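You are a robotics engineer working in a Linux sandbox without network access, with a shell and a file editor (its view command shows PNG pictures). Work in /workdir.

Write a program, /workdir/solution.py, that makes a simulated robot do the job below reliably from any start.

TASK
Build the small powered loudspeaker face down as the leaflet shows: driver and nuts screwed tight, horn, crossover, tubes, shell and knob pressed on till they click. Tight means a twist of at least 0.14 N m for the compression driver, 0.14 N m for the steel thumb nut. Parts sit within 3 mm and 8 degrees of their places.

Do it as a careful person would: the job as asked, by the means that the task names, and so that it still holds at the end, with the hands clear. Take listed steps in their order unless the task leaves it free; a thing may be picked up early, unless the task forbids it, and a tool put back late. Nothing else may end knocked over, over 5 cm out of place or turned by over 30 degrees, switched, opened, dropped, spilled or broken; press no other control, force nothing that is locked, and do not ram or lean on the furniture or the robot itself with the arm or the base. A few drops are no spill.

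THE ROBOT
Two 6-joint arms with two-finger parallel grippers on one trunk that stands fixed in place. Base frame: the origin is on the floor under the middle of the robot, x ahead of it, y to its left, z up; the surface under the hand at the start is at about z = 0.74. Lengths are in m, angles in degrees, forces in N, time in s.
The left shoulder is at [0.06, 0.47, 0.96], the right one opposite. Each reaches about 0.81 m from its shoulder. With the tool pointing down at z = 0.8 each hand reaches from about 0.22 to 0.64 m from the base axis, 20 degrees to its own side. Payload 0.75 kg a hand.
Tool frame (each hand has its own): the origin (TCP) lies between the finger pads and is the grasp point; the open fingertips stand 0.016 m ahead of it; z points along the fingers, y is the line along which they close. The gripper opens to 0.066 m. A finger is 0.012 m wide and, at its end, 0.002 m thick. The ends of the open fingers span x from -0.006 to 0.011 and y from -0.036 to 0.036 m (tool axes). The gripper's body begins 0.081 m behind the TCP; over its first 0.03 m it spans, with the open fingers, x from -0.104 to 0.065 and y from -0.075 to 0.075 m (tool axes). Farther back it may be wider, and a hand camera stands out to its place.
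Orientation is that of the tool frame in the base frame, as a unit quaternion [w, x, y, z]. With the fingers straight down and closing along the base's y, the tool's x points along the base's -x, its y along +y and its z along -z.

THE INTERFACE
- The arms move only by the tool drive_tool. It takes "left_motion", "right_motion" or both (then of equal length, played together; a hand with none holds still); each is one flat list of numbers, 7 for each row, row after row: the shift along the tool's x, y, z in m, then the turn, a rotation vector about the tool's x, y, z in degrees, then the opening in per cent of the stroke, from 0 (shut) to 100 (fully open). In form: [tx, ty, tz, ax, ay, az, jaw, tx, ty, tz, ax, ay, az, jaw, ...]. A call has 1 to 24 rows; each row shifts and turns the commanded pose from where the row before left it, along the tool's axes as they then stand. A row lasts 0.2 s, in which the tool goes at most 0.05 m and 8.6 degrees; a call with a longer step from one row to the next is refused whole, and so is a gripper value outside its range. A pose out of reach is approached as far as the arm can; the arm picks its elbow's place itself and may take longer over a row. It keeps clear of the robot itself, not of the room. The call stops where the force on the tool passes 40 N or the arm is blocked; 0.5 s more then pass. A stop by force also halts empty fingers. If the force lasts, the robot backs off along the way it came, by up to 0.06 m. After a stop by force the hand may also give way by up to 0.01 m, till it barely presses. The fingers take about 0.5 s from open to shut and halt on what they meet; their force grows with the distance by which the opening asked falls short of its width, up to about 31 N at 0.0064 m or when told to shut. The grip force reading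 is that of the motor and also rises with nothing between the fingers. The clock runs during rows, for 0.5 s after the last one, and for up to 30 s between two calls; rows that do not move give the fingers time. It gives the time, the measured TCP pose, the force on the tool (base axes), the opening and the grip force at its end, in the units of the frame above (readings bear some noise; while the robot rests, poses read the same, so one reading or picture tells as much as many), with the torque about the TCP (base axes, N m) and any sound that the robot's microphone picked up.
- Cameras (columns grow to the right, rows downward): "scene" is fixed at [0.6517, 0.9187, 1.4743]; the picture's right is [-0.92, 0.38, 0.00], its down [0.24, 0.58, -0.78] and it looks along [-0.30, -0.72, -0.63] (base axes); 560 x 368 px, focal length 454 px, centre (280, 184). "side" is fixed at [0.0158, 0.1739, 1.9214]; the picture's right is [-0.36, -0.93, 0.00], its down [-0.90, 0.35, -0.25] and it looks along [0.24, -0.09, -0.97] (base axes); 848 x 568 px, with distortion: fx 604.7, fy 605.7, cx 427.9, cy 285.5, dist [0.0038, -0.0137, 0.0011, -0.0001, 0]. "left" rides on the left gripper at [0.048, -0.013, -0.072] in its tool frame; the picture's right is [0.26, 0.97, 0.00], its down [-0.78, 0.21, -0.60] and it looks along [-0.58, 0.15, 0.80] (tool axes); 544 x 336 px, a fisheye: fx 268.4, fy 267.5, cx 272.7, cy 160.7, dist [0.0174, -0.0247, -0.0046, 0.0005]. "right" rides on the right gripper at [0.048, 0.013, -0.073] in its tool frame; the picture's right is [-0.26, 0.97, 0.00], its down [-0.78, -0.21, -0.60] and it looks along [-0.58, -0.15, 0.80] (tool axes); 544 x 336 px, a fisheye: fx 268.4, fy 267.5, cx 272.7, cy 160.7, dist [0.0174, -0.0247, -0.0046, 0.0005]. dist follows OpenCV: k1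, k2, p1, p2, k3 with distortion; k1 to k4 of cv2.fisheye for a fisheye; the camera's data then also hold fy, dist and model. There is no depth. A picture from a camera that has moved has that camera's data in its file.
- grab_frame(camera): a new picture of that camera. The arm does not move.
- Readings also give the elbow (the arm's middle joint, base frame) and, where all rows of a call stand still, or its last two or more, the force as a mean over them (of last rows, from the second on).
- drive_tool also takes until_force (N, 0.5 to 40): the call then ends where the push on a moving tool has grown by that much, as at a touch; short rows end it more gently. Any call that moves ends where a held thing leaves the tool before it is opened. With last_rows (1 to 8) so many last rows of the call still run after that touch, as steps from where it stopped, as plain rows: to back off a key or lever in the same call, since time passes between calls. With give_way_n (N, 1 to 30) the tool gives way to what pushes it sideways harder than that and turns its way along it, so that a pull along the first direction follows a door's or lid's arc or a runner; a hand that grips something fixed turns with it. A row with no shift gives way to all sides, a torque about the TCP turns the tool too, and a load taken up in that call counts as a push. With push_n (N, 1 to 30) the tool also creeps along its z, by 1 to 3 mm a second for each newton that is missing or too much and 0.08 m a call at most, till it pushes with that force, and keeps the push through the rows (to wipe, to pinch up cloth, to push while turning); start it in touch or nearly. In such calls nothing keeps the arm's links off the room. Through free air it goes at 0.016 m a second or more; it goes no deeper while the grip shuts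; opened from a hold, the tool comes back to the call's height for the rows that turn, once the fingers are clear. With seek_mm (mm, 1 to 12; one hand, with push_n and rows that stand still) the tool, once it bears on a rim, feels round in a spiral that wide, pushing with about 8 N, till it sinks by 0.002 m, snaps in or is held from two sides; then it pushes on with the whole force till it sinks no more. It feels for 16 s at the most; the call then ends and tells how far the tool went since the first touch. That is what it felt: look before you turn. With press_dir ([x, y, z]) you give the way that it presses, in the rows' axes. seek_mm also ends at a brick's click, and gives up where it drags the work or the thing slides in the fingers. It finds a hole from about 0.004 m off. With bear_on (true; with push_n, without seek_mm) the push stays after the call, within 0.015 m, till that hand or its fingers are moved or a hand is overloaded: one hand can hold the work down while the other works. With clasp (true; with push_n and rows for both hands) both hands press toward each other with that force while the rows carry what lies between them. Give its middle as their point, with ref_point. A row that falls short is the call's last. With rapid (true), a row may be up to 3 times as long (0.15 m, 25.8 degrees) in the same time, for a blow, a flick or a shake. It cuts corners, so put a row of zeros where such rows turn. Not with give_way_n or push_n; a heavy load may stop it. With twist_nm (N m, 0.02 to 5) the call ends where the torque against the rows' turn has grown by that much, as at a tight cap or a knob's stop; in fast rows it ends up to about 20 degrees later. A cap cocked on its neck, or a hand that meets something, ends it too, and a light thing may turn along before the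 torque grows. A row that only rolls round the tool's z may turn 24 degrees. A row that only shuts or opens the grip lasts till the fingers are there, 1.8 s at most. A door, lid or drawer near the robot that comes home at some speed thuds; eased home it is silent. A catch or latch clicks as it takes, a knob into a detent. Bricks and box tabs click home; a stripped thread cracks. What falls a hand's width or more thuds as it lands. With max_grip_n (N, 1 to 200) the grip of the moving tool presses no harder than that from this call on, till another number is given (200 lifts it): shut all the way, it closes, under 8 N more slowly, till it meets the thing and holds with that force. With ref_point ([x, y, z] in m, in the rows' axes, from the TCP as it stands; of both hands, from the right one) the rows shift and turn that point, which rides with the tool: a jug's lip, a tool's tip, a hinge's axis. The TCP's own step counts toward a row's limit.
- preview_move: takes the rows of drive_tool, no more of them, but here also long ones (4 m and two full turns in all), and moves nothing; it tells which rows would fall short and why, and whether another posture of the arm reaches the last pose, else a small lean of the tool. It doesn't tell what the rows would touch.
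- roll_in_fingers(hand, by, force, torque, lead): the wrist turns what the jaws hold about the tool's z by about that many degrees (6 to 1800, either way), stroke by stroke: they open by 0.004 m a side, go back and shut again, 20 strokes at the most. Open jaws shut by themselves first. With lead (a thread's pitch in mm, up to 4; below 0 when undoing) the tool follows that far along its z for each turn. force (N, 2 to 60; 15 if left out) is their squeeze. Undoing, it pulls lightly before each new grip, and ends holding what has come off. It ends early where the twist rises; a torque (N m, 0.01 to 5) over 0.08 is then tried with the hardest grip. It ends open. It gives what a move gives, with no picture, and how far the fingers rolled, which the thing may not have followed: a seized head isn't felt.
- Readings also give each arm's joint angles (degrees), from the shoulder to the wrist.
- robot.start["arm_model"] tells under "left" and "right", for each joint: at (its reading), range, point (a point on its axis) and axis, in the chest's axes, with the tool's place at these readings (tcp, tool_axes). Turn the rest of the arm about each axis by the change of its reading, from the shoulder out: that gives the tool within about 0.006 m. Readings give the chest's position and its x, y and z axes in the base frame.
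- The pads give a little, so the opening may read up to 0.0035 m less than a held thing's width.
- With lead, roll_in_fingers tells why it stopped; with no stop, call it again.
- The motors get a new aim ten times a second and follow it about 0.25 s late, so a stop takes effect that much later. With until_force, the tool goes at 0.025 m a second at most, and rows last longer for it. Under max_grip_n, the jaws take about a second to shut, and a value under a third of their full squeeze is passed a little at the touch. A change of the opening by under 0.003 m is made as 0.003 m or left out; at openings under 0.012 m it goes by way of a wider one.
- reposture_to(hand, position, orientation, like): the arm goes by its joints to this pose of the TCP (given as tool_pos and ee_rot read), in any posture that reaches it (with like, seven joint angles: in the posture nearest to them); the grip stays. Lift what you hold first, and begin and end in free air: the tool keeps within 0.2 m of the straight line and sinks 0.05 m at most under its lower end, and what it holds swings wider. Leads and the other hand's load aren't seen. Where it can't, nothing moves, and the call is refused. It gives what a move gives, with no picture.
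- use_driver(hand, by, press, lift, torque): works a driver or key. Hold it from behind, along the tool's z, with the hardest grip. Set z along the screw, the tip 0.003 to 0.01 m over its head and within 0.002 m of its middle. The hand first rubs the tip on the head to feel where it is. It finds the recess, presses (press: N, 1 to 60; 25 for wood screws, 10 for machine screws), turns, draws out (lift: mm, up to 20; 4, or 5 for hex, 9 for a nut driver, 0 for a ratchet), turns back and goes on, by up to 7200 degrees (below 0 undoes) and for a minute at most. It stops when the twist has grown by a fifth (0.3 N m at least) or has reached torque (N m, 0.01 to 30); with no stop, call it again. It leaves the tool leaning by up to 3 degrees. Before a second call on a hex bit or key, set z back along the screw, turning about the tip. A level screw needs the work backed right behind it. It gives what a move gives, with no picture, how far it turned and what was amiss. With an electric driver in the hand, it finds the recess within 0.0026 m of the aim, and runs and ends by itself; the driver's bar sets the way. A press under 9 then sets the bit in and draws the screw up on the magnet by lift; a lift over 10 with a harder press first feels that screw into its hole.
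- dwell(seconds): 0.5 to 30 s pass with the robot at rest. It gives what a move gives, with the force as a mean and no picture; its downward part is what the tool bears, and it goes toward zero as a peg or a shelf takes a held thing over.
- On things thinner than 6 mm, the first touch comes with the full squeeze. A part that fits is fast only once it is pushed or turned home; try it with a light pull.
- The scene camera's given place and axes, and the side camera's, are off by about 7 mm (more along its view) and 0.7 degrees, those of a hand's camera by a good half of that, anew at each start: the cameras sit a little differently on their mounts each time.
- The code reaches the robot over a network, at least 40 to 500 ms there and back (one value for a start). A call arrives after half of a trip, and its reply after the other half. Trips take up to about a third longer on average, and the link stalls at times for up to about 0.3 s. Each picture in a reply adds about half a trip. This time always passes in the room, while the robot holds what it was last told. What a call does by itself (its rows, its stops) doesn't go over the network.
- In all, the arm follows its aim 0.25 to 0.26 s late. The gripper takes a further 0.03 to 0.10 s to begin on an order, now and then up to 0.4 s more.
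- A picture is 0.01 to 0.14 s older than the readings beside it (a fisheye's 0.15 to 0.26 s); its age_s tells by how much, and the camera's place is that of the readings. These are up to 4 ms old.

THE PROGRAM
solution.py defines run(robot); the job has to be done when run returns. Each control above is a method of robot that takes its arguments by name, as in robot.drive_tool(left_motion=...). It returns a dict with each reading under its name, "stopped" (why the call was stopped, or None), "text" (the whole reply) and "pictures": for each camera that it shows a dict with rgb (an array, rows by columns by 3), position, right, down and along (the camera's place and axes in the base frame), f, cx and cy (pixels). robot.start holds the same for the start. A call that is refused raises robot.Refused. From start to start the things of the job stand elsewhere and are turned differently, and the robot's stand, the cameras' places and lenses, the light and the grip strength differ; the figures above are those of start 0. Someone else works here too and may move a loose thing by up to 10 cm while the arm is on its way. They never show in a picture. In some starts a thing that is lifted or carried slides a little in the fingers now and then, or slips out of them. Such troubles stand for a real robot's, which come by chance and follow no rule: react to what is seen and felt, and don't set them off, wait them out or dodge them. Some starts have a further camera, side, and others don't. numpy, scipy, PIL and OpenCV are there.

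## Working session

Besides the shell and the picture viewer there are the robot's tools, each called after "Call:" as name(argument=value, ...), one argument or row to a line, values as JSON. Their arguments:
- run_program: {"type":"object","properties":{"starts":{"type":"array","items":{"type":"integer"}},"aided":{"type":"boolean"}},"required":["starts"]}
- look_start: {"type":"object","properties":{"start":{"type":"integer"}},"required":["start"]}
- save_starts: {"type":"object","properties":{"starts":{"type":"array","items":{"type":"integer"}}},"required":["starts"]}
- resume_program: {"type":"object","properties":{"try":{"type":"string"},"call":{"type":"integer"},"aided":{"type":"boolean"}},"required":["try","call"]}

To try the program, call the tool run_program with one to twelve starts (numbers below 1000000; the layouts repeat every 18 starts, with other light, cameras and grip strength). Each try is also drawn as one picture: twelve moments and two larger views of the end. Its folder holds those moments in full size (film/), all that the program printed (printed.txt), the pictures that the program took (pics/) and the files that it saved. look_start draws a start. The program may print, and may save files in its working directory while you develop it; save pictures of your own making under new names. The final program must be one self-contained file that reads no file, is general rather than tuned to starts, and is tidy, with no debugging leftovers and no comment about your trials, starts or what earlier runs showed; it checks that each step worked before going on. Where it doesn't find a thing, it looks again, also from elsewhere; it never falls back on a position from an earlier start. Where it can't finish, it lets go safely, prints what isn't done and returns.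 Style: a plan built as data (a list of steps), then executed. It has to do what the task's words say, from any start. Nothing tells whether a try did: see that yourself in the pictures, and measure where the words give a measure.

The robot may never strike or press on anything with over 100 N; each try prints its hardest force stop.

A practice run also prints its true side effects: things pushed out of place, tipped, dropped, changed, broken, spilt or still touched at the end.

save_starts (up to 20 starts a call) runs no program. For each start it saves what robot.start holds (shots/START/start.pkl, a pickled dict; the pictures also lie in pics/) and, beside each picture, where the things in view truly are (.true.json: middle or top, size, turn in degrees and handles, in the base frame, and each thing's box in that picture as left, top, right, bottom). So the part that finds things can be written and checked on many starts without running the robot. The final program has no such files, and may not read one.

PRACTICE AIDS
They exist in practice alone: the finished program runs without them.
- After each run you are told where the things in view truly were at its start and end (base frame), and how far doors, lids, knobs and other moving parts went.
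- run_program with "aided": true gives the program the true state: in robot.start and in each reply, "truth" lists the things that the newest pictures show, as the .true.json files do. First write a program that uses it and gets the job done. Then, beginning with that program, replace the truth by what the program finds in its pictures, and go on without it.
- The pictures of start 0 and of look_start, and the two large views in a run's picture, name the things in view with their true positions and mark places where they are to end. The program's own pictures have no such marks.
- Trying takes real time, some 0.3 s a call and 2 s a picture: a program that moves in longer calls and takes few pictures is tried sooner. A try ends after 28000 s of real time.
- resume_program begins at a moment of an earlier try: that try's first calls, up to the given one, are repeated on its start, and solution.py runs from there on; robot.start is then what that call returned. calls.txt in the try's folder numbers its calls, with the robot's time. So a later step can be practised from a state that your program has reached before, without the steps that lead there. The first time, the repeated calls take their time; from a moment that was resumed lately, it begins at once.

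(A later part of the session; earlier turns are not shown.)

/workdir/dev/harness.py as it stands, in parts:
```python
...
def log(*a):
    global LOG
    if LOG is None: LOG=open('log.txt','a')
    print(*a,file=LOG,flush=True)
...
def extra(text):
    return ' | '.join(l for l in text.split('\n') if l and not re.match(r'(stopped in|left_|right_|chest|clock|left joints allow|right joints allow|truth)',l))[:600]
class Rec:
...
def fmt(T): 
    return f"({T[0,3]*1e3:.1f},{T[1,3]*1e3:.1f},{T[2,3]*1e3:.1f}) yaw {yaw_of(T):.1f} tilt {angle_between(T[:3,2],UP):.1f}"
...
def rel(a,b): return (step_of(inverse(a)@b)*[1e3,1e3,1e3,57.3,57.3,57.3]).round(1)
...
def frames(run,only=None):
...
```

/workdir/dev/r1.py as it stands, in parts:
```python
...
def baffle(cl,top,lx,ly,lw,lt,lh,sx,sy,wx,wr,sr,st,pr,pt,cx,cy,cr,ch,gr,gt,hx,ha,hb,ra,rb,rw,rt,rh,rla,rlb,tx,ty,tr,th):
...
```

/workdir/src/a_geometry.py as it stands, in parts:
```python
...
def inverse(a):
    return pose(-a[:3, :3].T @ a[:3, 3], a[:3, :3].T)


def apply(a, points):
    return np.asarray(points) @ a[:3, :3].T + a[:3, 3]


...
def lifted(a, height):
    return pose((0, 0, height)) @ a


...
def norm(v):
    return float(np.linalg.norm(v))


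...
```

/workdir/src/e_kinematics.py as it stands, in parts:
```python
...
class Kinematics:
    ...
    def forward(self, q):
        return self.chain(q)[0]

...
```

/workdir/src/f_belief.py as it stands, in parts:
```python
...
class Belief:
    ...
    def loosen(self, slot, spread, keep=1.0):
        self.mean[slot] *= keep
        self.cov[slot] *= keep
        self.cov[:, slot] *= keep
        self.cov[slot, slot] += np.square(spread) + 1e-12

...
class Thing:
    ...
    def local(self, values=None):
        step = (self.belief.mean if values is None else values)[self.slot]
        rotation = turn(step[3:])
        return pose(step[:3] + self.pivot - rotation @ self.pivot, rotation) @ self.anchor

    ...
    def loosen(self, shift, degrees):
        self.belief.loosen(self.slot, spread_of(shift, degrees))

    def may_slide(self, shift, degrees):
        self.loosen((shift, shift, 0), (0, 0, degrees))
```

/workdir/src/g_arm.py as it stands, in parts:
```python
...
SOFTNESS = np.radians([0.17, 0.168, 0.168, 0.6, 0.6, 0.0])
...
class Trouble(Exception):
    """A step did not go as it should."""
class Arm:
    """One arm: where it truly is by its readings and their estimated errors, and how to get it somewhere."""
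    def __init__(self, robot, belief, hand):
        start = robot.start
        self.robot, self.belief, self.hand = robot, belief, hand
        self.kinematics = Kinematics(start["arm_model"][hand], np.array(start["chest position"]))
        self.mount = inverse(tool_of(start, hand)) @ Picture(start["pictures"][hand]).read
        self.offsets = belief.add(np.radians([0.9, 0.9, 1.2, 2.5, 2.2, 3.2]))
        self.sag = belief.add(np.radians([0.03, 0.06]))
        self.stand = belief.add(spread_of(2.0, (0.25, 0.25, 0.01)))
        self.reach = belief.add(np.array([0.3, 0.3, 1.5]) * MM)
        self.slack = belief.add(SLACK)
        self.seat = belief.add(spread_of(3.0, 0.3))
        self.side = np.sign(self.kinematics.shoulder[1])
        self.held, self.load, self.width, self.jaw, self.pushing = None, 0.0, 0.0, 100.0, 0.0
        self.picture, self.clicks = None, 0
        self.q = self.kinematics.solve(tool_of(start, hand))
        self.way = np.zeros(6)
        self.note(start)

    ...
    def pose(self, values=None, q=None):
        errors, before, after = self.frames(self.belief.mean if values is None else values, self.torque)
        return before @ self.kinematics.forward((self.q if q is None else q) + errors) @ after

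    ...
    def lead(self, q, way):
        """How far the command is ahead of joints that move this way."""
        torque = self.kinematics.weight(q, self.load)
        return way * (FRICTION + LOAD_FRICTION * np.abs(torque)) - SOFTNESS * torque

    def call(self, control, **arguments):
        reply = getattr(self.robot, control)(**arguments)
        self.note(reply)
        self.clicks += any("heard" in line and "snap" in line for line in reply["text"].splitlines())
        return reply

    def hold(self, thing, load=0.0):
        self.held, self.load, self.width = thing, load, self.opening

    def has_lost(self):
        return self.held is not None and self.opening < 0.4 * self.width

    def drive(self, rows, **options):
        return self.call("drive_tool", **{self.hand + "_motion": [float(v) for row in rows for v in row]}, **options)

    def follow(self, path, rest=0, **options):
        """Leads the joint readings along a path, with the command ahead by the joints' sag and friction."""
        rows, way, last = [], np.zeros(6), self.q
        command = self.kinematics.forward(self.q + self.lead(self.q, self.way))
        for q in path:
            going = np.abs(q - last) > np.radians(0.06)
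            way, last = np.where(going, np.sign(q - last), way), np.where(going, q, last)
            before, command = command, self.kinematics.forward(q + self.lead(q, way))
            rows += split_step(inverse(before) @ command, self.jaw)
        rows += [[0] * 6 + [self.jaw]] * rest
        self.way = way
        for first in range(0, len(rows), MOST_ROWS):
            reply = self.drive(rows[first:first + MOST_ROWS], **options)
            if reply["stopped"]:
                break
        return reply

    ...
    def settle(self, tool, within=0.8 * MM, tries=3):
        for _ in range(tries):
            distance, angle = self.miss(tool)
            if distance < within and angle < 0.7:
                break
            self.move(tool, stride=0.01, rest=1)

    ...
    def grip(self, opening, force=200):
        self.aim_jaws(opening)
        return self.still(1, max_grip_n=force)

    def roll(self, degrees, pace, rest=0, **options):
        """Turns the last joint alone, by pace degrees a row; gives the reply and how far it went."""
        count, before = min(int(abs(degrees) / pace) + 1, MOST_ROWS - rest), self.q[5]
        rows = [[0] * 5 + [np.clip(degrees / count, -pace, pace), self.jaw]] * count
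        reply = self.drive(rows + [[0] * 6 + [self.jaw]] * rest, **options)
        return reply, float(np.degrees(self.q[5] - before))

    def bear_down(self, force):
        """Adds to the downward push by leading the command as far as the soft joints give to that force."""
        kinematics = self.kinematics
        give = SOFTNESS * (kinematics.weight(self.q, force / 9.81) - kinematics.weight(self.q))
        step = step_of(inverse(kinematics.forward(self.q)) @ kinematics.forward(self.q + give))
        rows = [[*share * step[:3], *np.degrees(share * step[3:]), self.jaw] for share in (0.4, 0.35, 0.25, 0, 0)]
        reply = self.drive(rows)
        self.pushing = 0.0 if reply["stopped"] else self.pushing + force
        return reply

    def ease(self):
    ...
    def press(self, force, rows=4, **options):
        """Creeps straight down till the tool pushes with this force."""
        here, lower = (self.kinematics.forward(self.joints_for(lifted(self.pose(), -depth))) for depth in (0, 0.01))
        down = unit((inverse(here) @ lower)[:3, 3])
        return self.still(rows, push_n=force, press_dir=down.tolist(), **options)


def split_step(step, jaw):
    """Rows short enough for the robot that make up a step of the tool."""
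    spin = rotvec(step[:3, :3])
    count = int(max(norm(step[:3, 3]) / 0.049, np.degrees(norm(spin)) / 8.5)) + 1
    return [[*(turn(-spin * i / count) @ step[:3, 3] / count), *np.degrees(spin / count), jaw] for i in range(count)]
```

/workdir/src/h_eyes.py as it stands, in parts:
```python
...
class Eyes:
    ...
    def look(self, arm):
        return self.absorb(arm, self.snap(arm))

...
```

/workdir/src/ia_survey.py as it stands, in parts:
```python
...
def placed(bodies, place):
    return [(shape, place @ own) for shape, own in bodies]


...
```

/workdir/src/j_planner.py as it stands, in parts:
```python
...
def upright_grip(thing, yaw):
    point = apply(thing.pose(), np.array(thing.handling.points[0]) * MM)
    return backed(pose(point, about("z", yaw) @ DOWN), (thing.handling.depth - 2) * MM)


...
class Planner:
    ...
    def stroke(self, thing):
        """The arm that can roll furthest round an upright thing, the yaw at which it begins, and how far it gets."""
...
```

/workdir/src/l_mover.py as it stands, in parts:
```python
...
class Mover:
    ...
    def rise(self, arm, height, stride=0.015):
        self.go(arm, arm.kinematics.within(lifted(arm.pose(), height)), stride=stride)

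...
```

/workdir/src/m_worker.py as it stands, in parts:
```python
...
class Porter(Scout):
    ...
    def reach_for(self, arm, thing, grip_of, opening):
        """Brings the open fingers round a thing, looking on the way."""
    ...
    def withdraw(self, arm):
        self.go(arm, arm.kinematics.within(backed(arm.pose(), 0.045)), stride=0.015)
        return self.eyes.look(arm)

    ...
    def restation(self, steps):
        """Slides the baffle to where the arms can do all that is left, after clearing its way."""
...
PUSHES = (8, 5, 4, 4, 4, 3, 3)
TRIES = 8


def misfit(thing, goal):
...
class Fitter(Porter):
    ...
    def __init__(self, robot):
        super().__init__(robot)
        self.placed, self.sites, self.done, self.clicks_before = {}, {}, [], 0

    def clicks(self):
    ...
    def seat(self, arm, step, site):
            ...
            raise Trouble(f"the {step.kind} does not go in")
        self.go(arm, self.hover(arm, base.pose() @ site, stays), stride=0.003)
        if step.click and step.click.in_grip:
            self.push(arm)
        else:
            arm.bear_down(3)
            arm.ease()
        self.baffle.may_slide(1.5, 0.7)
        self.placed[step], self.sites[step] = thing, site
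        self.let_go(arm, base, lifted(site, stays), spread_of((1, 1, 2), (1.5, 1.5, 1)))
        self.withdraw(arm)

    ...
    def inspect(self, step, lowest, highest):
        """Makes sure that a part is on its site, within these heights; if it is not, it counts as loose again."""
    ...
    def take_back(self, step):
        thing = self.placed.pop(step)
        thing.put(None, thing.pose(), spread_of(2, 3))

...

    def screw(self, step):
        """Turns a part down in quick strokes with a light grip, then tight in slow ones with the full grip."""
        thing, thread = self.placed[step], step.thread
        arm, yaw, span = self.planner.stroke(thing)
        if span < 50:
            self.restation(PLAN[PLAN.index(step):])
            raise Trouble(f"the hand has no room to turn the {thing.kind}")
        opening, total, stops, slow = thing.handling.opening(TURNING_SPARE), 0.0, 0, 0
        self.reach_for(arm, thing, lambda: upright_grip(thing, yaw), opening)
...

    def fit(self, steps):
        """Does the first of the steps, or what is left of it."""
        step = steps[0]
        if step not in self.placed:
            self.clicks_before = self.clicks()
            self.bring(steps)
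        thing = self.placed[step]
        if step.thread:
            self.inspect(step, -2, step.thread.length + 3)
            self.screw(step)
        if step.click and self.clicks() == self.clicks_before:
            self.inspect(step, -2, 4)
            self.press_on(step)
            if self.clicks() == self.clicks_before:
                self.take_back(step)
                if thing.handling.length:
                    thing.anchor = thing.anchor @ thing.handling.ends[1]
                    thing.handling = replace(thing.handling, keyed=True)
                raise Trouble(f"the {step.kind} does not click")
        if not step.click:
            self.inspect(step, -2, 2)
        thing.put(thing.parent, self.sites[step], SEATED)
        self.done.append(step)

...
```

```bash
cd /workdir; for r in runs/014* runs/015* runs/016* runs/019*; do if grep -q twist_nm $r/log.txt 2>/dev/null; then echo "== $r"; grep -A1 -E "twist_nm': (0\.[12][0-9]|0\.2)|twist_nm.*STOP" $r/log.txt | grep -v '^--' | sed -e 's/drive_tool//; s/pos=\[[^]]*\]//; s/_motion//; s/stopped in//; s/; the commanded.*//; s/| stops so far.*//; s/F=\[[^]]*\]//' | tr -d "'" | cut -c1-170 | paste - - | cut -c1-210 | head -24; fi; done
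```

```text
== runs/014_start0
  #202 t=381.3  {left: 17, twist_nm: 0.1}   M=[0.03, 0.0, -0.15] w=0.019 g=11.5 STOP  row 15 (left hand): the torque grew by the amount asked	  rolled 269.7014916912299 2243.9772126668577 0.023637596767578428
  #204 t=385.6  {left: 13, twist_nm: 0.22}   M=[-0.01, 0.08, -0.08] w=0.0186 g=31.1 STOP  row 6 (left hand): the torque grew by the amount asked	  tightened 9.112867434731236
  #207 t=389.3  {left: 13, twist_nm: 0.22}   M=[0.02, 0.05, -0.11] w=0.0186 g=31.2 STOP  row 4 (left hand): the torque grew by the amount asked	  tightened 3.34764085531553
  #291 t=533.4  {left: 16, twist_nm: 0.1}   M=[0.02, -0.02, 0.0] w=0.019 g=11.7 STOP  row 15 (left hand): the torque grew by the amount asked	  rolled 275.71772401494906 2189.505100567073 0.023613756377890753
  #298 t=543.5  {left: 16, twist_nm: 0.1}   M=[-0.11, 0.0, -0.01] w=0.019 g=9.4 STOP  row 2 (left hand): the torque grew by the amount asked	  rolled 5.366175550545427 2194.8712761176184 0.023821360033088122
  #300 t=546.6  {left: 13, twist_nm: 0.22}   M=[0.01, 0.09, -0.11] w=0.0186 g=30.8 STOP  row 4 (left hand): the torque grew by the amount asked	  tightened 5.049732203315279
  #303 t=550.3  {left: 13, twist_nm: 0.22}   M=[-0.01, 0.06, -0.08] w=0.0186 g=30.8 STOP  row 3 (left hand): the torque grew by the amount asked	  tightened 1.7180616685916126
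  #418 t=746.6  {right: 17, twist_nm: 0.1}   M=[-0.05, 0.11, -0.23] w=0.0515 g=12.8 STOP  row 7 (right hand): the torque grew by the amount asked	  rolled 99.82386011969567 1086.991168382266 0.03534558803178769
  #420 t=750.0  {right: 13, twist_nm: 0.22}   M=[0.01, 0.18, 0.03] w=0.0512 g=30.0 STOP  row 5 (right hand): the torque grew by the amount asked	  tightened 7.2508899278550984
  #423 t=754.6  {right: 13, twist_nm: 0.22}   M=[0.05, 0.03, -0.29] w=0.051 g=31.0 STOP  row 4 (right hand): the torque grew by the amount asked	  tightened 3.366738114489393
== runs/014_start3
  #166 t=280.3  {left: 17, twist_nm: 0.1}   M=[0.0, 0.0, -0.11] w=0.0191 g=9.8 STOP  row 16 (left hand): the torque grew by the amount asked	  rolled 282.90029188861246 2256.412664238198 0.023383902959623774
  #171 t=287.5  {left: 17, twist_nm: 0.1}   M=[0.0, 0.01, -0.06] w=0.0179 g=6.8 STOP  row 4 (left hand): the torque grew by the amount asked	  rolled 28.89322271527278 2285.3058869534707 0.02342438051959276
  #173 t=291.4  {left: 13, twist_nm: 0.22}   M=[0.04, 0.02, 0.01] w=0.0 g=25.4  	  tightened 23.91714007066951
  #176 t=296.4  {left: 13, twist_nm: 0.22}   M=[-0.02, 0.04, 0.03] w=0.0 g=26.0  	  tightened 23.329953836865222
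  #278 t=462.4  {left: 17, twist_nm: 0.1}   M=[-0.01, 0.04, -0.02] w=0.0183 g=7.4 STOP  row 16 (left hand): the torque grew by the amount asked	  rolled 296.56362774294297 2270.775410212296 0.023706622299683563
  #285 t=473.7  {left: 17, twist_nm: 0.1}   M=[-0.02, 0.0, -0.04] w=0.0 g=25.9 STOP  row 7 (left hand): the held thing left the tool	  rolled 124.26473318964185 2395.0401434019377 0.023559592111581356
  #287 t=477.7  {left: 13, twist_nm: 0.22}   M=[-0.02, -0.05, 0.05] w=0.0 g=25.6  	  tightened 23.66533330969742
  #290 t=482.8  {left: 13, twist_nm: 0.22}   M=[0.0, -0.06, 0.02] w=0.0 g=26.1  	  tightened 23.848896432982368
== runs/015_start0
  #306 t=586.9  {left: 20, twist_nm: 0.1}   M=[-0.03, -0.02, -0.07] w=0.0189 g=15.2 STOP  row 18 (left hand): the torque grew by the amount asked	  rolled 268.7379504096178 2183.4591406387394 0.0979711540998565
  #314 t=601.9  {left: 24, twist_nm: 0.25}   M=[-0.03, -0.03, 0.08] w=0.0187 g=30.9 STOP  row 9 (left hand): the torque grew by the amount asked	  rolled 15.404418583125972 2198.863559221865 0.09814647403045289
  #319 t=608.9  {left: 24, twist_nm: 0.25}   M=[-0.04, -0.05, -0.02] w=0.0186 g=31.2 STOP  row 8 (left hand): the torque grew by the amount asked	  rolled 13.965947732166741 2212.829506954032 0.0982087915894407
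== runs/015_start4
  #312 t=597.3  {left: 21, twist_nm: 0.1}   M=[-0.04, -0.04, -0.2] w=0.0189 g=14.8 STOP  row 20 (left hand): the torque grew by the amount asked	  rolled 297.3317621641965 2269.5995578197508 0.09753378246227319
  #318 t=612.0  {left: 24, twist_nm: 0.25}   M=[-0.09, -0.15, 0.05] w=0.0186 g=33.1 STOP  row 21 (left hand): the torque grew by the amount asked	  rolled 39.721100334104825 2309.3206581538557 0.097686922561457
  #326 t=621.8  {left: 24, twist_nm: 0.25}   M=[-0.04, -0.1, 0.01] w=0.0192 g=32.7 STOP  row 5 (left hand): the torque grew by the amount asked	  rolled 6.970353429957173 2316.2910115838126 0.09777574760034988
== runs/019_start18
  #369 t=805.7  {left: 21, twist_nm: 0.1}   M=[-0.02, 0.03, -0.13] w=0.0189 g=15.6 STOP  row 20 (left hand): the torque grew by the amount asked	  rolled 290 2264 1 [-0.2 -0.2  0.4 -0.1  0.2 -0. ]
  #376 t=823.1  {left: 24, twist_nm: 0.24}   M=[0.06, -0.02, 0.23] w=0.0189 g=33.2  	  rolled 47 2312 0 [-0.2 -0.1  0.3 -0.   0.2 -0. ]
  #384 t=838.5  {left: 24, twist_nm: 0.24}   M=[-0.14, 0.05, 0.17] w=0.0178 g=32.8  	  rolled 47 2358 0 [-0.2 -0.1  0.4 -0.   0.2  0. ]
  #392 t=847.5  {left: 24, twist_nm: 0.24}   M=[0.07, 0.01, 0.0] w=0.0192 g=32.4 STOP  row 3 (left hand): the torque grew by the amount asked	  rolled 1 2359 1 [-0.2 -0.1  0.5 -0.   0.2  0. ]
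  #400 t=856.1  {left: 24, twist_nm: 0.24}   M=[0.01, 0.0, -0.06] w=0.0192 g=33.2 STOP  row 3 (left hand): the torque grew by the amount asked	  rolled 1 2361 2 [-0.2 -0.1  0.5  0.   0.2  0. ]
  #405 t=861.1  {left: 24, twist_nm: 0.24}   M=[0.02, 0.04, -0.06] w=0.0192 g=32.9 STOP  row 3 (left hand): the torque grew by the amount asked	  rolled 1 2361 3 [-0.2 -0.1  0.6  0.   0.2  0. ]
  #497 t=1038.5  {left: 21, twist_nm: 0.1}   M=[0.02, 0.0, -0.17] w=0.0189 g=15.2 STOP  row 17 (left hand): the torque grew by the amount asked	  rolled 251 2225 1 [0.1 0.1 0.6 0.1 0.3 0. ]
  #505 t=1054.3  {left: 24, twist_nm: 0.24}   M=[-0.04, 0.02, 0.04] w=0.0 g=25.7 STOP  row 21 (left hand): the held thing left the tool	  rolled 39 2264 0 [0.1 0.1 0.6 0.2 0.3 0. ]
  #584 t=1205.5  {left: 21, twist_nm: 0.1}   M=[0.0, 0.05, -0.02] w=0.0 g=26.3 STOP  row 6 (left hand): the held thing left the tool	  rolled 83 83 0 [-0.3 -0.   0.  -0.4  0.8 -0. ]
  #665 t=1365.3  {left: 21, twist_nm: 0.1}   M=[0.07, 0.0, -0.12] w=0.0182 g=14.8 STOP  row 4 (left hand): the torque grew by the amount asked	  rolled 24 24 1 [-0.3 -0.1  0.  -0.5  1.4  0. ]
  #673 t=1377.2  {left: 24, twist_nm: 0.24}   M=[-0.04, -0.09, -0.15] w=0.0185 g=33.4 STOP  row 13 (left hand): the torque grew by the amount asked	  rolled 23 47 2 [-0.2  0.1  0.4 -0.   1.2 -0. ]
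  #681 t=1389.7  {left: 24, twist_nm: 0.24}   M=[-0.01, 0.04, 0.02] w=0.0 g=23.0 STOP  row 17 (left hand): the held thing left the tool	  rolled 32 79 0 [-0.1 -0.1  0.4 -0.2  1.  -0. ]
  #688 t=1400.9  {left: 24, twist_nm: 0.24}   M=[0.07, 0.08, -0.05] w=0.0185 g=33.0 STOP  row 12 (left hand): the torque grew by the amount asked	  rolled 22 102 1 [-0.  -0.   0.6 -0.1  1.  -0. ]
  #696 t=1414.2  {left: 24, twist_nm: 0.24}   M=[0.01, -0.02, -0.01] w=0.0 g=22.8 STOP  row 19 (left hand): the held thing left the tool	  rolled 36 138 0 [-0.  -0.   0.6 -0.1  1.1 -0. ]
  #704 t=1426.6  {left: 24, twist_nm: 0.24}   M=[0.02, 0.03, -0.01] w=0.0185 g=32.5 STOP  row 13 (left hand): the torque grew by the amount asked	  rolled 23 160 1 [ 0.   0.   0.6 -0.   1.  -0. ]
  #712 t=1439.7  {left: 24, twist_nm: 0.24}   M=[-0.02, -0.04, -0.04] w=0.0 g=25.9 STOP  row 16 (left hand): the held thing left the tool	  rolled 31 191 0 [ 0.  -0.   0.6 -0.1  1.  -0. ]
  #720 t=1451.9  {left: 24, twist_nm: 0.24}   M=[-0.01, -0.11, -0.04] w=0.0185 g=33.3 STOP  row 12 (left hand): the torque grew by the amount asked	  rolled 20 212 1 [ 0.1  0.   0.6  0.   0.9 -0. ]
  #725 t=1460.0  {left: 24, twist_nm: 0.24}   M=[0.06, -0.16, 0.02] w=0.0185 g=32.9 STOP  row 12 (left hand): the torque grew by the amount asked	  rolled 21 233 2 [ 0.1  0.   0.6  0.1  0.8 -0. ]
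  #733 t=1471.9  {left: 24, twist_nm: 0.24}   M=[-0.03, -0.14, -0.03] w=0.0185 g=32.5 STOP  row 12 (left hand): the torque grew by the amount asked	  rolled 21 254 3 [ 0.1  0.   0.6  0.1  0.8 -0. ]
  #871 t=1713.1  {left: 20, twist_nm: 0.1}   M=[-0.36, -0.02, -0.22] w=0.0514 g=17.9 STOP  row 10 (left hand): the torque grew by the amount asked	  rolled 118 1074 1 [ 0.1 -0.2 -0.  -0.1  0.1 -0. ]
  #879 t=1726.8  {left: 24, twist_nm: 0.24}   M=[-0.09, 0.18, -0.15] w=0.0508 g=33.0 STOP  row 10 (left hand): the torque grew by the amount asked	  rolled 15 1089 2 [ 0.1 -0.2 -0.  -0.2  0.1 -0. ]
  #887 t=1736.1  {left: 24, twist_nm: 0.24}   M=[-0.12, 0.08, -0.28] w=0.0511 g=32.5 STOP  row 3 (left hand): the torque grew by the amount asked	  rolled 1 1090 3 [ 0.1 -0.2 -0.  -0.2  0.1 -0. ]
```

```bash
cd /workdir; cat runs/*/log.txt | grep -o -E "(STOP|g=[-0-9.]+) .*" | sed -e 's/^g=[-0-9.]* *//; s/[0-9.-]\+/N/g; s/left\|right/H/g' | cut -c1-330 | sort | uniq -c | sort -rn | head -30; grep -h -A3 "push_n" runs/019_start18/log.txt | cut -c1-200 | head -20
```

```text
   4024 
     70 stops so far: N, the hardest at N N
     31 STOP stopped in row N (H hand): the torque grew by the amount asked; the commanded pose is now the measured one 
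     13 heard: snap
      8 STOP stopped in row N (H hand): the held thing H the tool; the commanded pose is now the measured one 
      5 fingers rolled: N | strokes: N
      3 the H tool went since the first touch: [N, N, N]
      3 STOP stopped in row N (H hand): the torque grew by the amount asked; the commanded pose is now the measured one stops so far: N, the hardest at N N
      3 STOP stopped in row N (H hand): the force on the tool passed its limit at N N (the readings are from after the stop); the commanded pose is now the measured one stops so far: N, the hardest at N N
      2 STOP stopped in row N (H hand): the force on the tool changed by as much as was asked; the commanded pose now lies on the row's line, as far along as the tool got stopped in row N (H hand): the force on the tool changed by as much as was asked; the commanded pose now lies on the row's line, as far along as the tool got
      1 heard: snap | stops so far: N, the hardest at N N
      1 STOP stopped in row N (H hand): the held thing H the tool; the commanded pose is now the measured one stops so far: N, the hardest at N N
      1 STOP stopped in row N (H hand): the arm was blocked; the commanded pose is now the measured one stops so far: N
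      1 STOP stopped in row N (H hand): it sank and bears again, or is held from two sides; the commanded pose is now the measured one the H tool went since the first touch: [N, N, N] | stopped in row N (H hand): it sank and bears again, or is held from two sides; the commanded pose is now the measured one
      1 STOP stopped in row N (H hand): it sank and bears again, or is held from two sides; the commanded pose is now the measured one the H tool went since the first touch: [N, N, N]
  #132 t=351.6 drive_tool {'right_motion': 4, 'push_n': 2, 'press_dir': [0.01, 0.01, 1.0]} pos=[0.5753, -0.3193, 0.7779] F=[-0.5, -0.1, 5.3] M=[0.04, 0.28, 0.05] w=0.0283 g=33.4  
let_go: held vs anchor [ 0.   0.   1.4  0.   0.2 -0.2]
  #133 t=353.1 drive_tool {'right_motion': 1, 'max_grip_n': 200} pos=[0.5756, -0.3197, 0.7779] F=[0.3, 0.3, -0.2] M=[0.01, -0.03, -0.03] w=0.0416 g=0.0  
  #134 t=355.1 drive_tool {'right_motion': 6} pos=[0.5743, -0.3201, 0.8219] F=[-0.3, 0.2, -2.1] M=[-0.02, -0.02, 0.02] w=0.0416 g=0.0  
--
  #148 t=379.2 drive_tool {'left_motion': 4, 'push_n': 2, 'press_dir': [-0.02, 0.06, 1.0]} pos=[0.2915, 0.2677, 0.7611] F=[-0.4, 0.7, 2.2] M=[0.06, 0.02, -0.04] w=0.0206 g=32.7  
let_go: held vs anchor [ 0.   0.  -0.8 -0.2  0.3 -0.3]
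  #149 t=380.3 drive_tool {'left_motion': 1, 'max_grip_n': 200} pos=[0.2915, 0.268, 0.7608] F=[-1.0, 0.0, 1.1] M=[-0.04, -0.02, -0.02] w=0.0336 g=0.1  
  #150 t=382.3 drive_tool {'left_motion': 6} pos=[0.2905, 0.2659, 0.8052] F=[-0.2, 0.2, -2.1] M=[-0.02, 0.0, 0.02] w=0.0336 g=0.0  
--
  #288 t=644.6 drive_tool {'left_motion': 4, 'push_n': 2, 'press_dir': [0.72, -0.02, 0.69]} pos=[0.3178, 0.3307, 0.7623] F=[-0.5, 1.1, 0.4] M=[-0.03, 0.01, 0.02] w=0.0196 g=33.6  
let_go: held vs anchor [ 0.   0.   0.5  0.2 -0.  -0. ]
  #289 t=645.8 drive_tool {'left_motion': 1, 'max_grip_n': 200} pos=[0.3188, 0.33, 0.7622] F=[-2.3, 0.7, 0.6] M=[-0.07, 0.02, -0.02] w=0.0325 g=0.0  
  #290 t=647.7 drive_tool {'left_motion': 6} pos=[0.3099, 0.2997, 0.7925] F=[0.3, 0.7, -1.3] M=[-0.05, -0.07, -0.07] w=0.0325 g=0.1  
--
  #907 t=1777.2 drive_tool {'right_motion': 4, 'push_n': 2, 'press_dir': [-0.74, -0.02, 0.67]} pos=[0.2696, 0.01, 0.7858] F=[-1.1, -3.2, 3.4] M=[-0.06, 0.05, 0.01] w=0.0259 g=32.8  
let_go: held vs anchor [0.  0.  1.1 0.1 0.1 0.1]
  #908 t=1778.8 drive_tool {'right_motion': 1, 'max_grip_n': 200} pos=[0.2695, 0.0101, 0.7859] F=[-0.5, -0.9, 0.1] M=[0.0, -0.05, -0.08] w=0.0388 g=0.0  
  #909 t=1780.7 drive_tool {'right_motion': 6} pos=[0.2992, -0.0087, 0.8155] F=[0.2, -0.7, -2.2] M=[0.03, 0.04, -0.04] w=0.0388 g=0.0  
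```

```bash
cd /workdir/dev; cat > /tmp/a.py <<'E'
import sys; sys.path.insert(0,'/workdir/dev')
from harness import *
for F in frames('019_start18',range(460,600)):
    b=[T for k,T,*_ in F.things if k=='baffle'][0]
    nuts=[T for k,T,h,p in F.things if k=='nut' and p]
    n=min(nuts,key=lambda T:norm(T[:3,3]-F.tool[:3,3]))
    tb=[u for u in F.truth if u['name']=='speaker baffle']
    loc=apply(inverse(F.tool),apply(n,np.array([0,0,.017])))*1e3
    if norm(loc)<30: print(F.n,F.hand,'baffle',fmt(b),'true',[(u['centre'],u['yaw']) for u in tb],'nut in tool',loc.round(1),'tool',fmt(F.tool))
E
python3 /tmp/a.py; sed -n 1,3p /workdir/runs/019_start18/printed.txt
```

```text
461 left baffle (364.9,62.1,740.0) yaw -73.1 tilt 0.0 true [([0.363, 0.06, 0.759], -73.0)] nut in tool [0.4 0.1 4.2] tool (407.5,94.3,789.0) yaw -150.5 tilt 179.9
469 left baffle (364.7,62.4,740.0) yaw -73.0 tilt 0.0 true [([0.363, 0.06, 0.759], -73.0)] nut in tool [-0.6  0.5  7.8] tool (408.1,94.0,792.0) yaw -155.2 tilt 179.8
476 left baffle (363.8,63.2,740.0) yaw -72.8 tilt 0.0 true [([0.362, 0.061, 0.759], -73.0)] nut in tool [ 0.4 -0.7  5.6] tool (405.6,95.2,789.2) yaw -177.0 tilt 179.8
484 left baffle (363.6,64.1,740.0) yaw -72.7 tilt 0.0 true [([0.362, 0.062, 0.759], -73.0)] nut in tool [ 0.4 -0.   6.5] tool (405.9,96.5,789.3) yaw 177.5 tilt 179.8
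492 left baffle (362.5,64.7,740.0) yaw -72.4 tilt 0.0 true [([0.361, 0.062, 0.759], -72.0)] nut in tool [-1.9  0.7 10.5] tool (406.5,95.6,792.6) yaw 54.7 tilt 179.5
500 left baffle (361.6,65.9,740.0) yaw -72.2 tilt 0.0 true [([0.36, 0.064, 0.759], -72.0)] nut in tool [ 0.1 -0.9  8.9] tool (403.2,97.9,790.6) yaw -90.6 tilt 179.8
508 left baffle (362.1,77.2,740.0) yaw -69.9 tilt 0.0 true [([0.36, 0.075, 0.759], -70.0)] nut in tool [-15.6  -9.4   9.2] tool (402.2,93.2,791.1) yaw 105.0 tilt 179.4
587 left baffle (359.6,100.7,740.0) yaw -66.0 tilt 0.0 true [([0.358, 0.098, 0.759], -66.0)] nut in tool [-16.6 -16.2  10.8] tool (392.0,115.4,792.5) yaw 85.3 tilt 179.1
first woofer nut: a nut is missing
second woofer nut: the fingers did not close on the nut
second woofer nut: the fingers did not close on the nut
```

```bash
cd /workdir; cp -r src old/src_ctx6a; python3 - <<'E'
import re
p='src/g_arm.py'; s=open(p).read()
s=s.replace("""        self.picture, self.clicks = None, 0
""","""        self.picture, self.clicks, self.halted = None, 0, False
""")
s=s.replace("""        self.clicks += any("heard" in line and "snap" in line for line in reply["text"].splitlines())
        return reply
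""","""        self.clicks += any("heard" in line and "snap" in line for line in reply["text"].splitlines())
        if reply["stopped"]:
            self.halted, self.pushing = True, 0.0
        return reply

    def brace(self):
        \"\"\"A stop makes the measured pose the command; this gives the command its lead again.\"\"\"
        if self.halted:
            self.halted, self.way, forward = False, np.zeros(6), self.kinematics.forward
            self.drive(split_step(inverse(forward(self.q)) @ forward(self.q + self.lead(self.q, self.way)), self.jaw))
""")
s=s.replace("""        rows, way, last = [], np.zeros(6), self.q
        command = self.kinematics.forward(self.q + self.lead(self.q, self.way))
""","""        self.brace()
        rows, way, last = [], np.zeros(6), self.q
        command = self.kinematics.forward(self.q + self.lead(self.q, self.way))
""")
s=s.replace("""        kinematics = self.kinematics
        give = SOFTNESS""","""        self.brace()
        kinematics = self.kinematics
        give = SOFTNESS""")
s=s.replace("""        reply = self.drive(rows)
        self.pushing = 0.0 if reply["stopped"] else self.pushing + force
        return reply
""","""        self.pushing += force
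        return self.drive(rows)
""")
s=s.replace("""        \"\"\"Creeps straight down till the tool pushes with this force.\"\"\"
""","""        \"\"\"Creeps straight down till the tool pushes with this force.\"\"\"
        self.brace()
""")
open(p,'w').write(s)

p='src/m_worker.py'; s=open(p).read()
a=s.index("    def screw(self, step):"); b=s.index("    def fit(self, steps):")
s=s[:a]+'''    def regrip(self, arm, thing, grip_of, force):
        """Shuts the fingers on an upright round part again; if it has got away, they come from above."""
        self.baffle.may_slide(1, 0.5)
        self.eyes.look(arm)
        if norm((arm.pose() - grip_of())[:2, 3]) > 4.5 * MM:
            self.rise(arm, 0.03, 0.008)
            self.reach_for(arm, thing, grip_of, arm.opening)
        arm.settle(grip_of(), 1.2 * MM, 3)
        arm.grip(0, force)
        if abs(arm.opening - thing.handling.width * MM) > 5 * MM:
            raise Trouble(f"the fingers did not close on the {thing.kind}")

    def screw(self, step):
        """Turns a part down in quick strokes with a light grip, then tight in short ones with the full grip."""
        thing, thread, progress = self.placed[step], step.thread, self.progress[step]
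        arm, yaw, span = self.planner.stroke(thing)
        if span < 50:
            self.restation(PLAN[PLAN.index(step):])
            raise Trouble(f"the hand has no room to turn the {thing.kind}")
        opening = thing.handling.opening(TURNING_SPARE)
        self.reach_for(arm, thing, lambda: upright_grip(thing, yaw), opening)
        while True:
            if progress.turned > 360 * thread.turns + 900:
                self.take_back(step)
                raise Trouble(f"the {thing.kind} does not get tight")
            if progress.careful:
                self.regrip(arm, thing, lambda: upright_grip(thing, yaw) @ pose((-2.5 * MM, 0, 0)), 200)
                reply, rolled = arm.roll(24, 2, twist_nm=1.5 * thread.twist)
                tight = "torque" in (reply["stopped"] or "") or reply[arm.hand + "_moment"][2] > 1.35 * thread.twist
                progress.proofs += tight
                progress.careful = 4 if tight else progress.careful - 1
            else:
                self.regrip(arm, thing, lambda: upright_grip(thing, yaw), 17)
                reply, rolled = arm.roll(span, 16, twist_nm=0.09)
                progress.careful, progress.proofs = 4 * bool(reply["stopped"]), 0
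            progress.turned += rolled
            sunk = min(rolled / 360 / thread.turns * thread.length * MM, thing.local()[2, 3] - step.site[2] * MM)
            thing.anchor = lifted(thing.anchor, -sunk)
            thing.loosen((0, 0, 0.5), 0)
            log('  rolled', round(rolled), progress, rel(self.sites[step], thing.local()))
            arm.grip(opening)
            if progress.proofs == PROOFS:
                return self.withdraw(arm)
            arm.roll(-rolled, 23, rest=2)

'''+s[b:]
s=s.replace('''TRIES = 8

''','''TRIES, PROOFS = 8, 3


@dataclass
class Progress:
    """How far a part has been screwed: degrees turned, short strokes yet to make, and how many of them met a stop."""
    turned: float = 0.0
    careful: int = 0
    proofs: int = 0

''')
s=s.replace('''        self.placed, self.sites, self.done, self.clicks_before = {}, {}, [], 0
''','''        self.placed, self.sites, self.progress, self.done, self.clicks_before = {}, {}, {}, [], 0
''')
s=s.replace('''        self.placed[step], self.sites[step] = thing, site
''','''        self.placed[step], self.sites[step], self.progress[step] = thing, site, Progress()
''')
s=s.replace('''        if step.thread:
            self.inspect(step, -2, step.thread.length + 3)
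            self.screw(step)
''','''        if step.thread and self.progress[step].proofs < PROOFS:
            if self.progress[step].turned < 360:
                self.inspect(step, -2, step.thread.length + 3)
            self.screw(step)
''')
s=s.replace('''        if not step.click:
            self.inspect(step, -2, 2)
''','''        if not step.click and not step.thread:
            self.inspect(step, -2, 2)
''')
open(p,'w').write(s)
E
cat dev/lib.py | head -40; cat solution.py
```

```text
"""dev loader: executes the src modules in one namespace"""
import glob,json,pickle,sys,time,os
for _f in sorted(glob.glob('/workdir/src/*.py')):
    exec(compile(open(_f).read(),_f,'exec'),globals())
cv2.setNumThreads(1)
from mont import mont
np.set_printoptions(suppress=True,precision=3,linewidth=200)
def load(f):
    f=f[:-4] if f.endswith('.png') else f
    d=json.load(open(f+'.json')); d['rgb']=cv2.imread(f+'.png')[...,::-1]
    p=Picture(d); p.name=os.path.basename(f); return p
def draw(pic,edges,scale=2,crop=None,matches=False):
    im=cv2.resize(pic.rgb.astype(np.uint8)[...,::-1],None,fx=scale,fy=scale,interpolation=cv2.INTER_CUBIC)
    for e in edges:
        ok=(e.scores*np.exp(-.5*e.offsets**2)).max(1)>0.3 if hasattr(e,'scores') and len(e) else np.ones(len(e),bool)
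        for p,o in zip(e.pixels,ok):
            cv2.circle(im,tuple(np.rint(((p+.5)*scale-.5)*8).astype(int)),6,(255,255,0) if o else (0,0,255),-1,cv2.LINE_AA,3)
    if crop is not None: im=im[max(0,int(crop[1]*scale)):int(crop[3]*scale),max(0,int(crop[0]*scale)):int(crop[2]*scale)]
    return im
def ortho(pic,place,z,x0,x1,y0,y1,res):
    """view of plane z (mm) of a body; place = body in camera; x right, y up"""
    X,Y=np.meshgrid(np.arange(x0,x1,res),np.arange(y1,y0,-res))
    P=np.stack([X,Y,0*X+z],-1)*MM
    im=pic.sample(pic.rgb,pic.project(apply(place,P)),cv2.INTER_CUBIC).clip(0,255).astype(np.uint8)[...,::-1].copy()
    st=10 if res<1 else 50
    for x in range(int(np.ceil(x0/st))*st,int(x1),st):
        for y in range(int(np.ceil(y0/st))*st,int(y1),st):
            cv2.circle(im,(int((x-x0)/res),int((y1-y)/res)),2 if x%50==0 and y%50==0 else 1,(0,0,255) if x%50==0 and y%50==0 else (255,255,0),-1)
    return im
def shots(run):
    """pictures of a run (needs log.pkl) with the last readings before each"""
    log=pickle.load(open(f'/workdir/runs/{run}/log.pkl','rb'))
    files=sorted(f for f in glob.glob(f'/workdir/runs/{run}/pics/*.png') if '/000_' not in f)
    out=[];last=log[0][2]
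    for n,kw,r in log[1:]:
        if 'left_tool_pos' in r: last=r
        if n=='grab_frame':
            p=load(files[len(out)]); p.hand=kw['camera']; p.reply=last; p.truth=r.get('truth'); out.append(p)
    return out,log
from scipy.spatial import cKDTree
import os, sys
os.environ["OMP_NUM_THREADS"]=os.environ["OPENBLAS_NUM_THREADS"]="1"
sys.path.insert(0,'/workdir/dev')
from harness import *
def run(robot):
    dev_run(robot)
```

```bash
cd /workdir; python3 - <<'E'
p='src/m_worker.py'; s=open(p).read()
s=s.replace('''                self.take_back(step)
                raise Trouble(f"the {thing.kind} does not get tight")
''','''                self.progress[step] = Progress()
                raise Trouble(f"the {thing.kind} does not get tight")
''')
s=s.replace('''                progress.careful, progress.proofs = 4 * bool(reply["stopped"]), 0
''','''                seated = reply["stopped"] or progress.turned + rolled > 360 * thread.turns + 250
                progress.careful, progress.proofs = 4 * bool(seated), 0
''')
open(p,'w').write(s)
E
cd dev; python3 -c "from harness import *"; (while true; do free -m | awk 'NR==2{printf "%s ", $3}'; pgrep -c python; sleep 120; done > /tmp/mem.txt 2>&1 &) ; echo ok
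```

```text
ok
```

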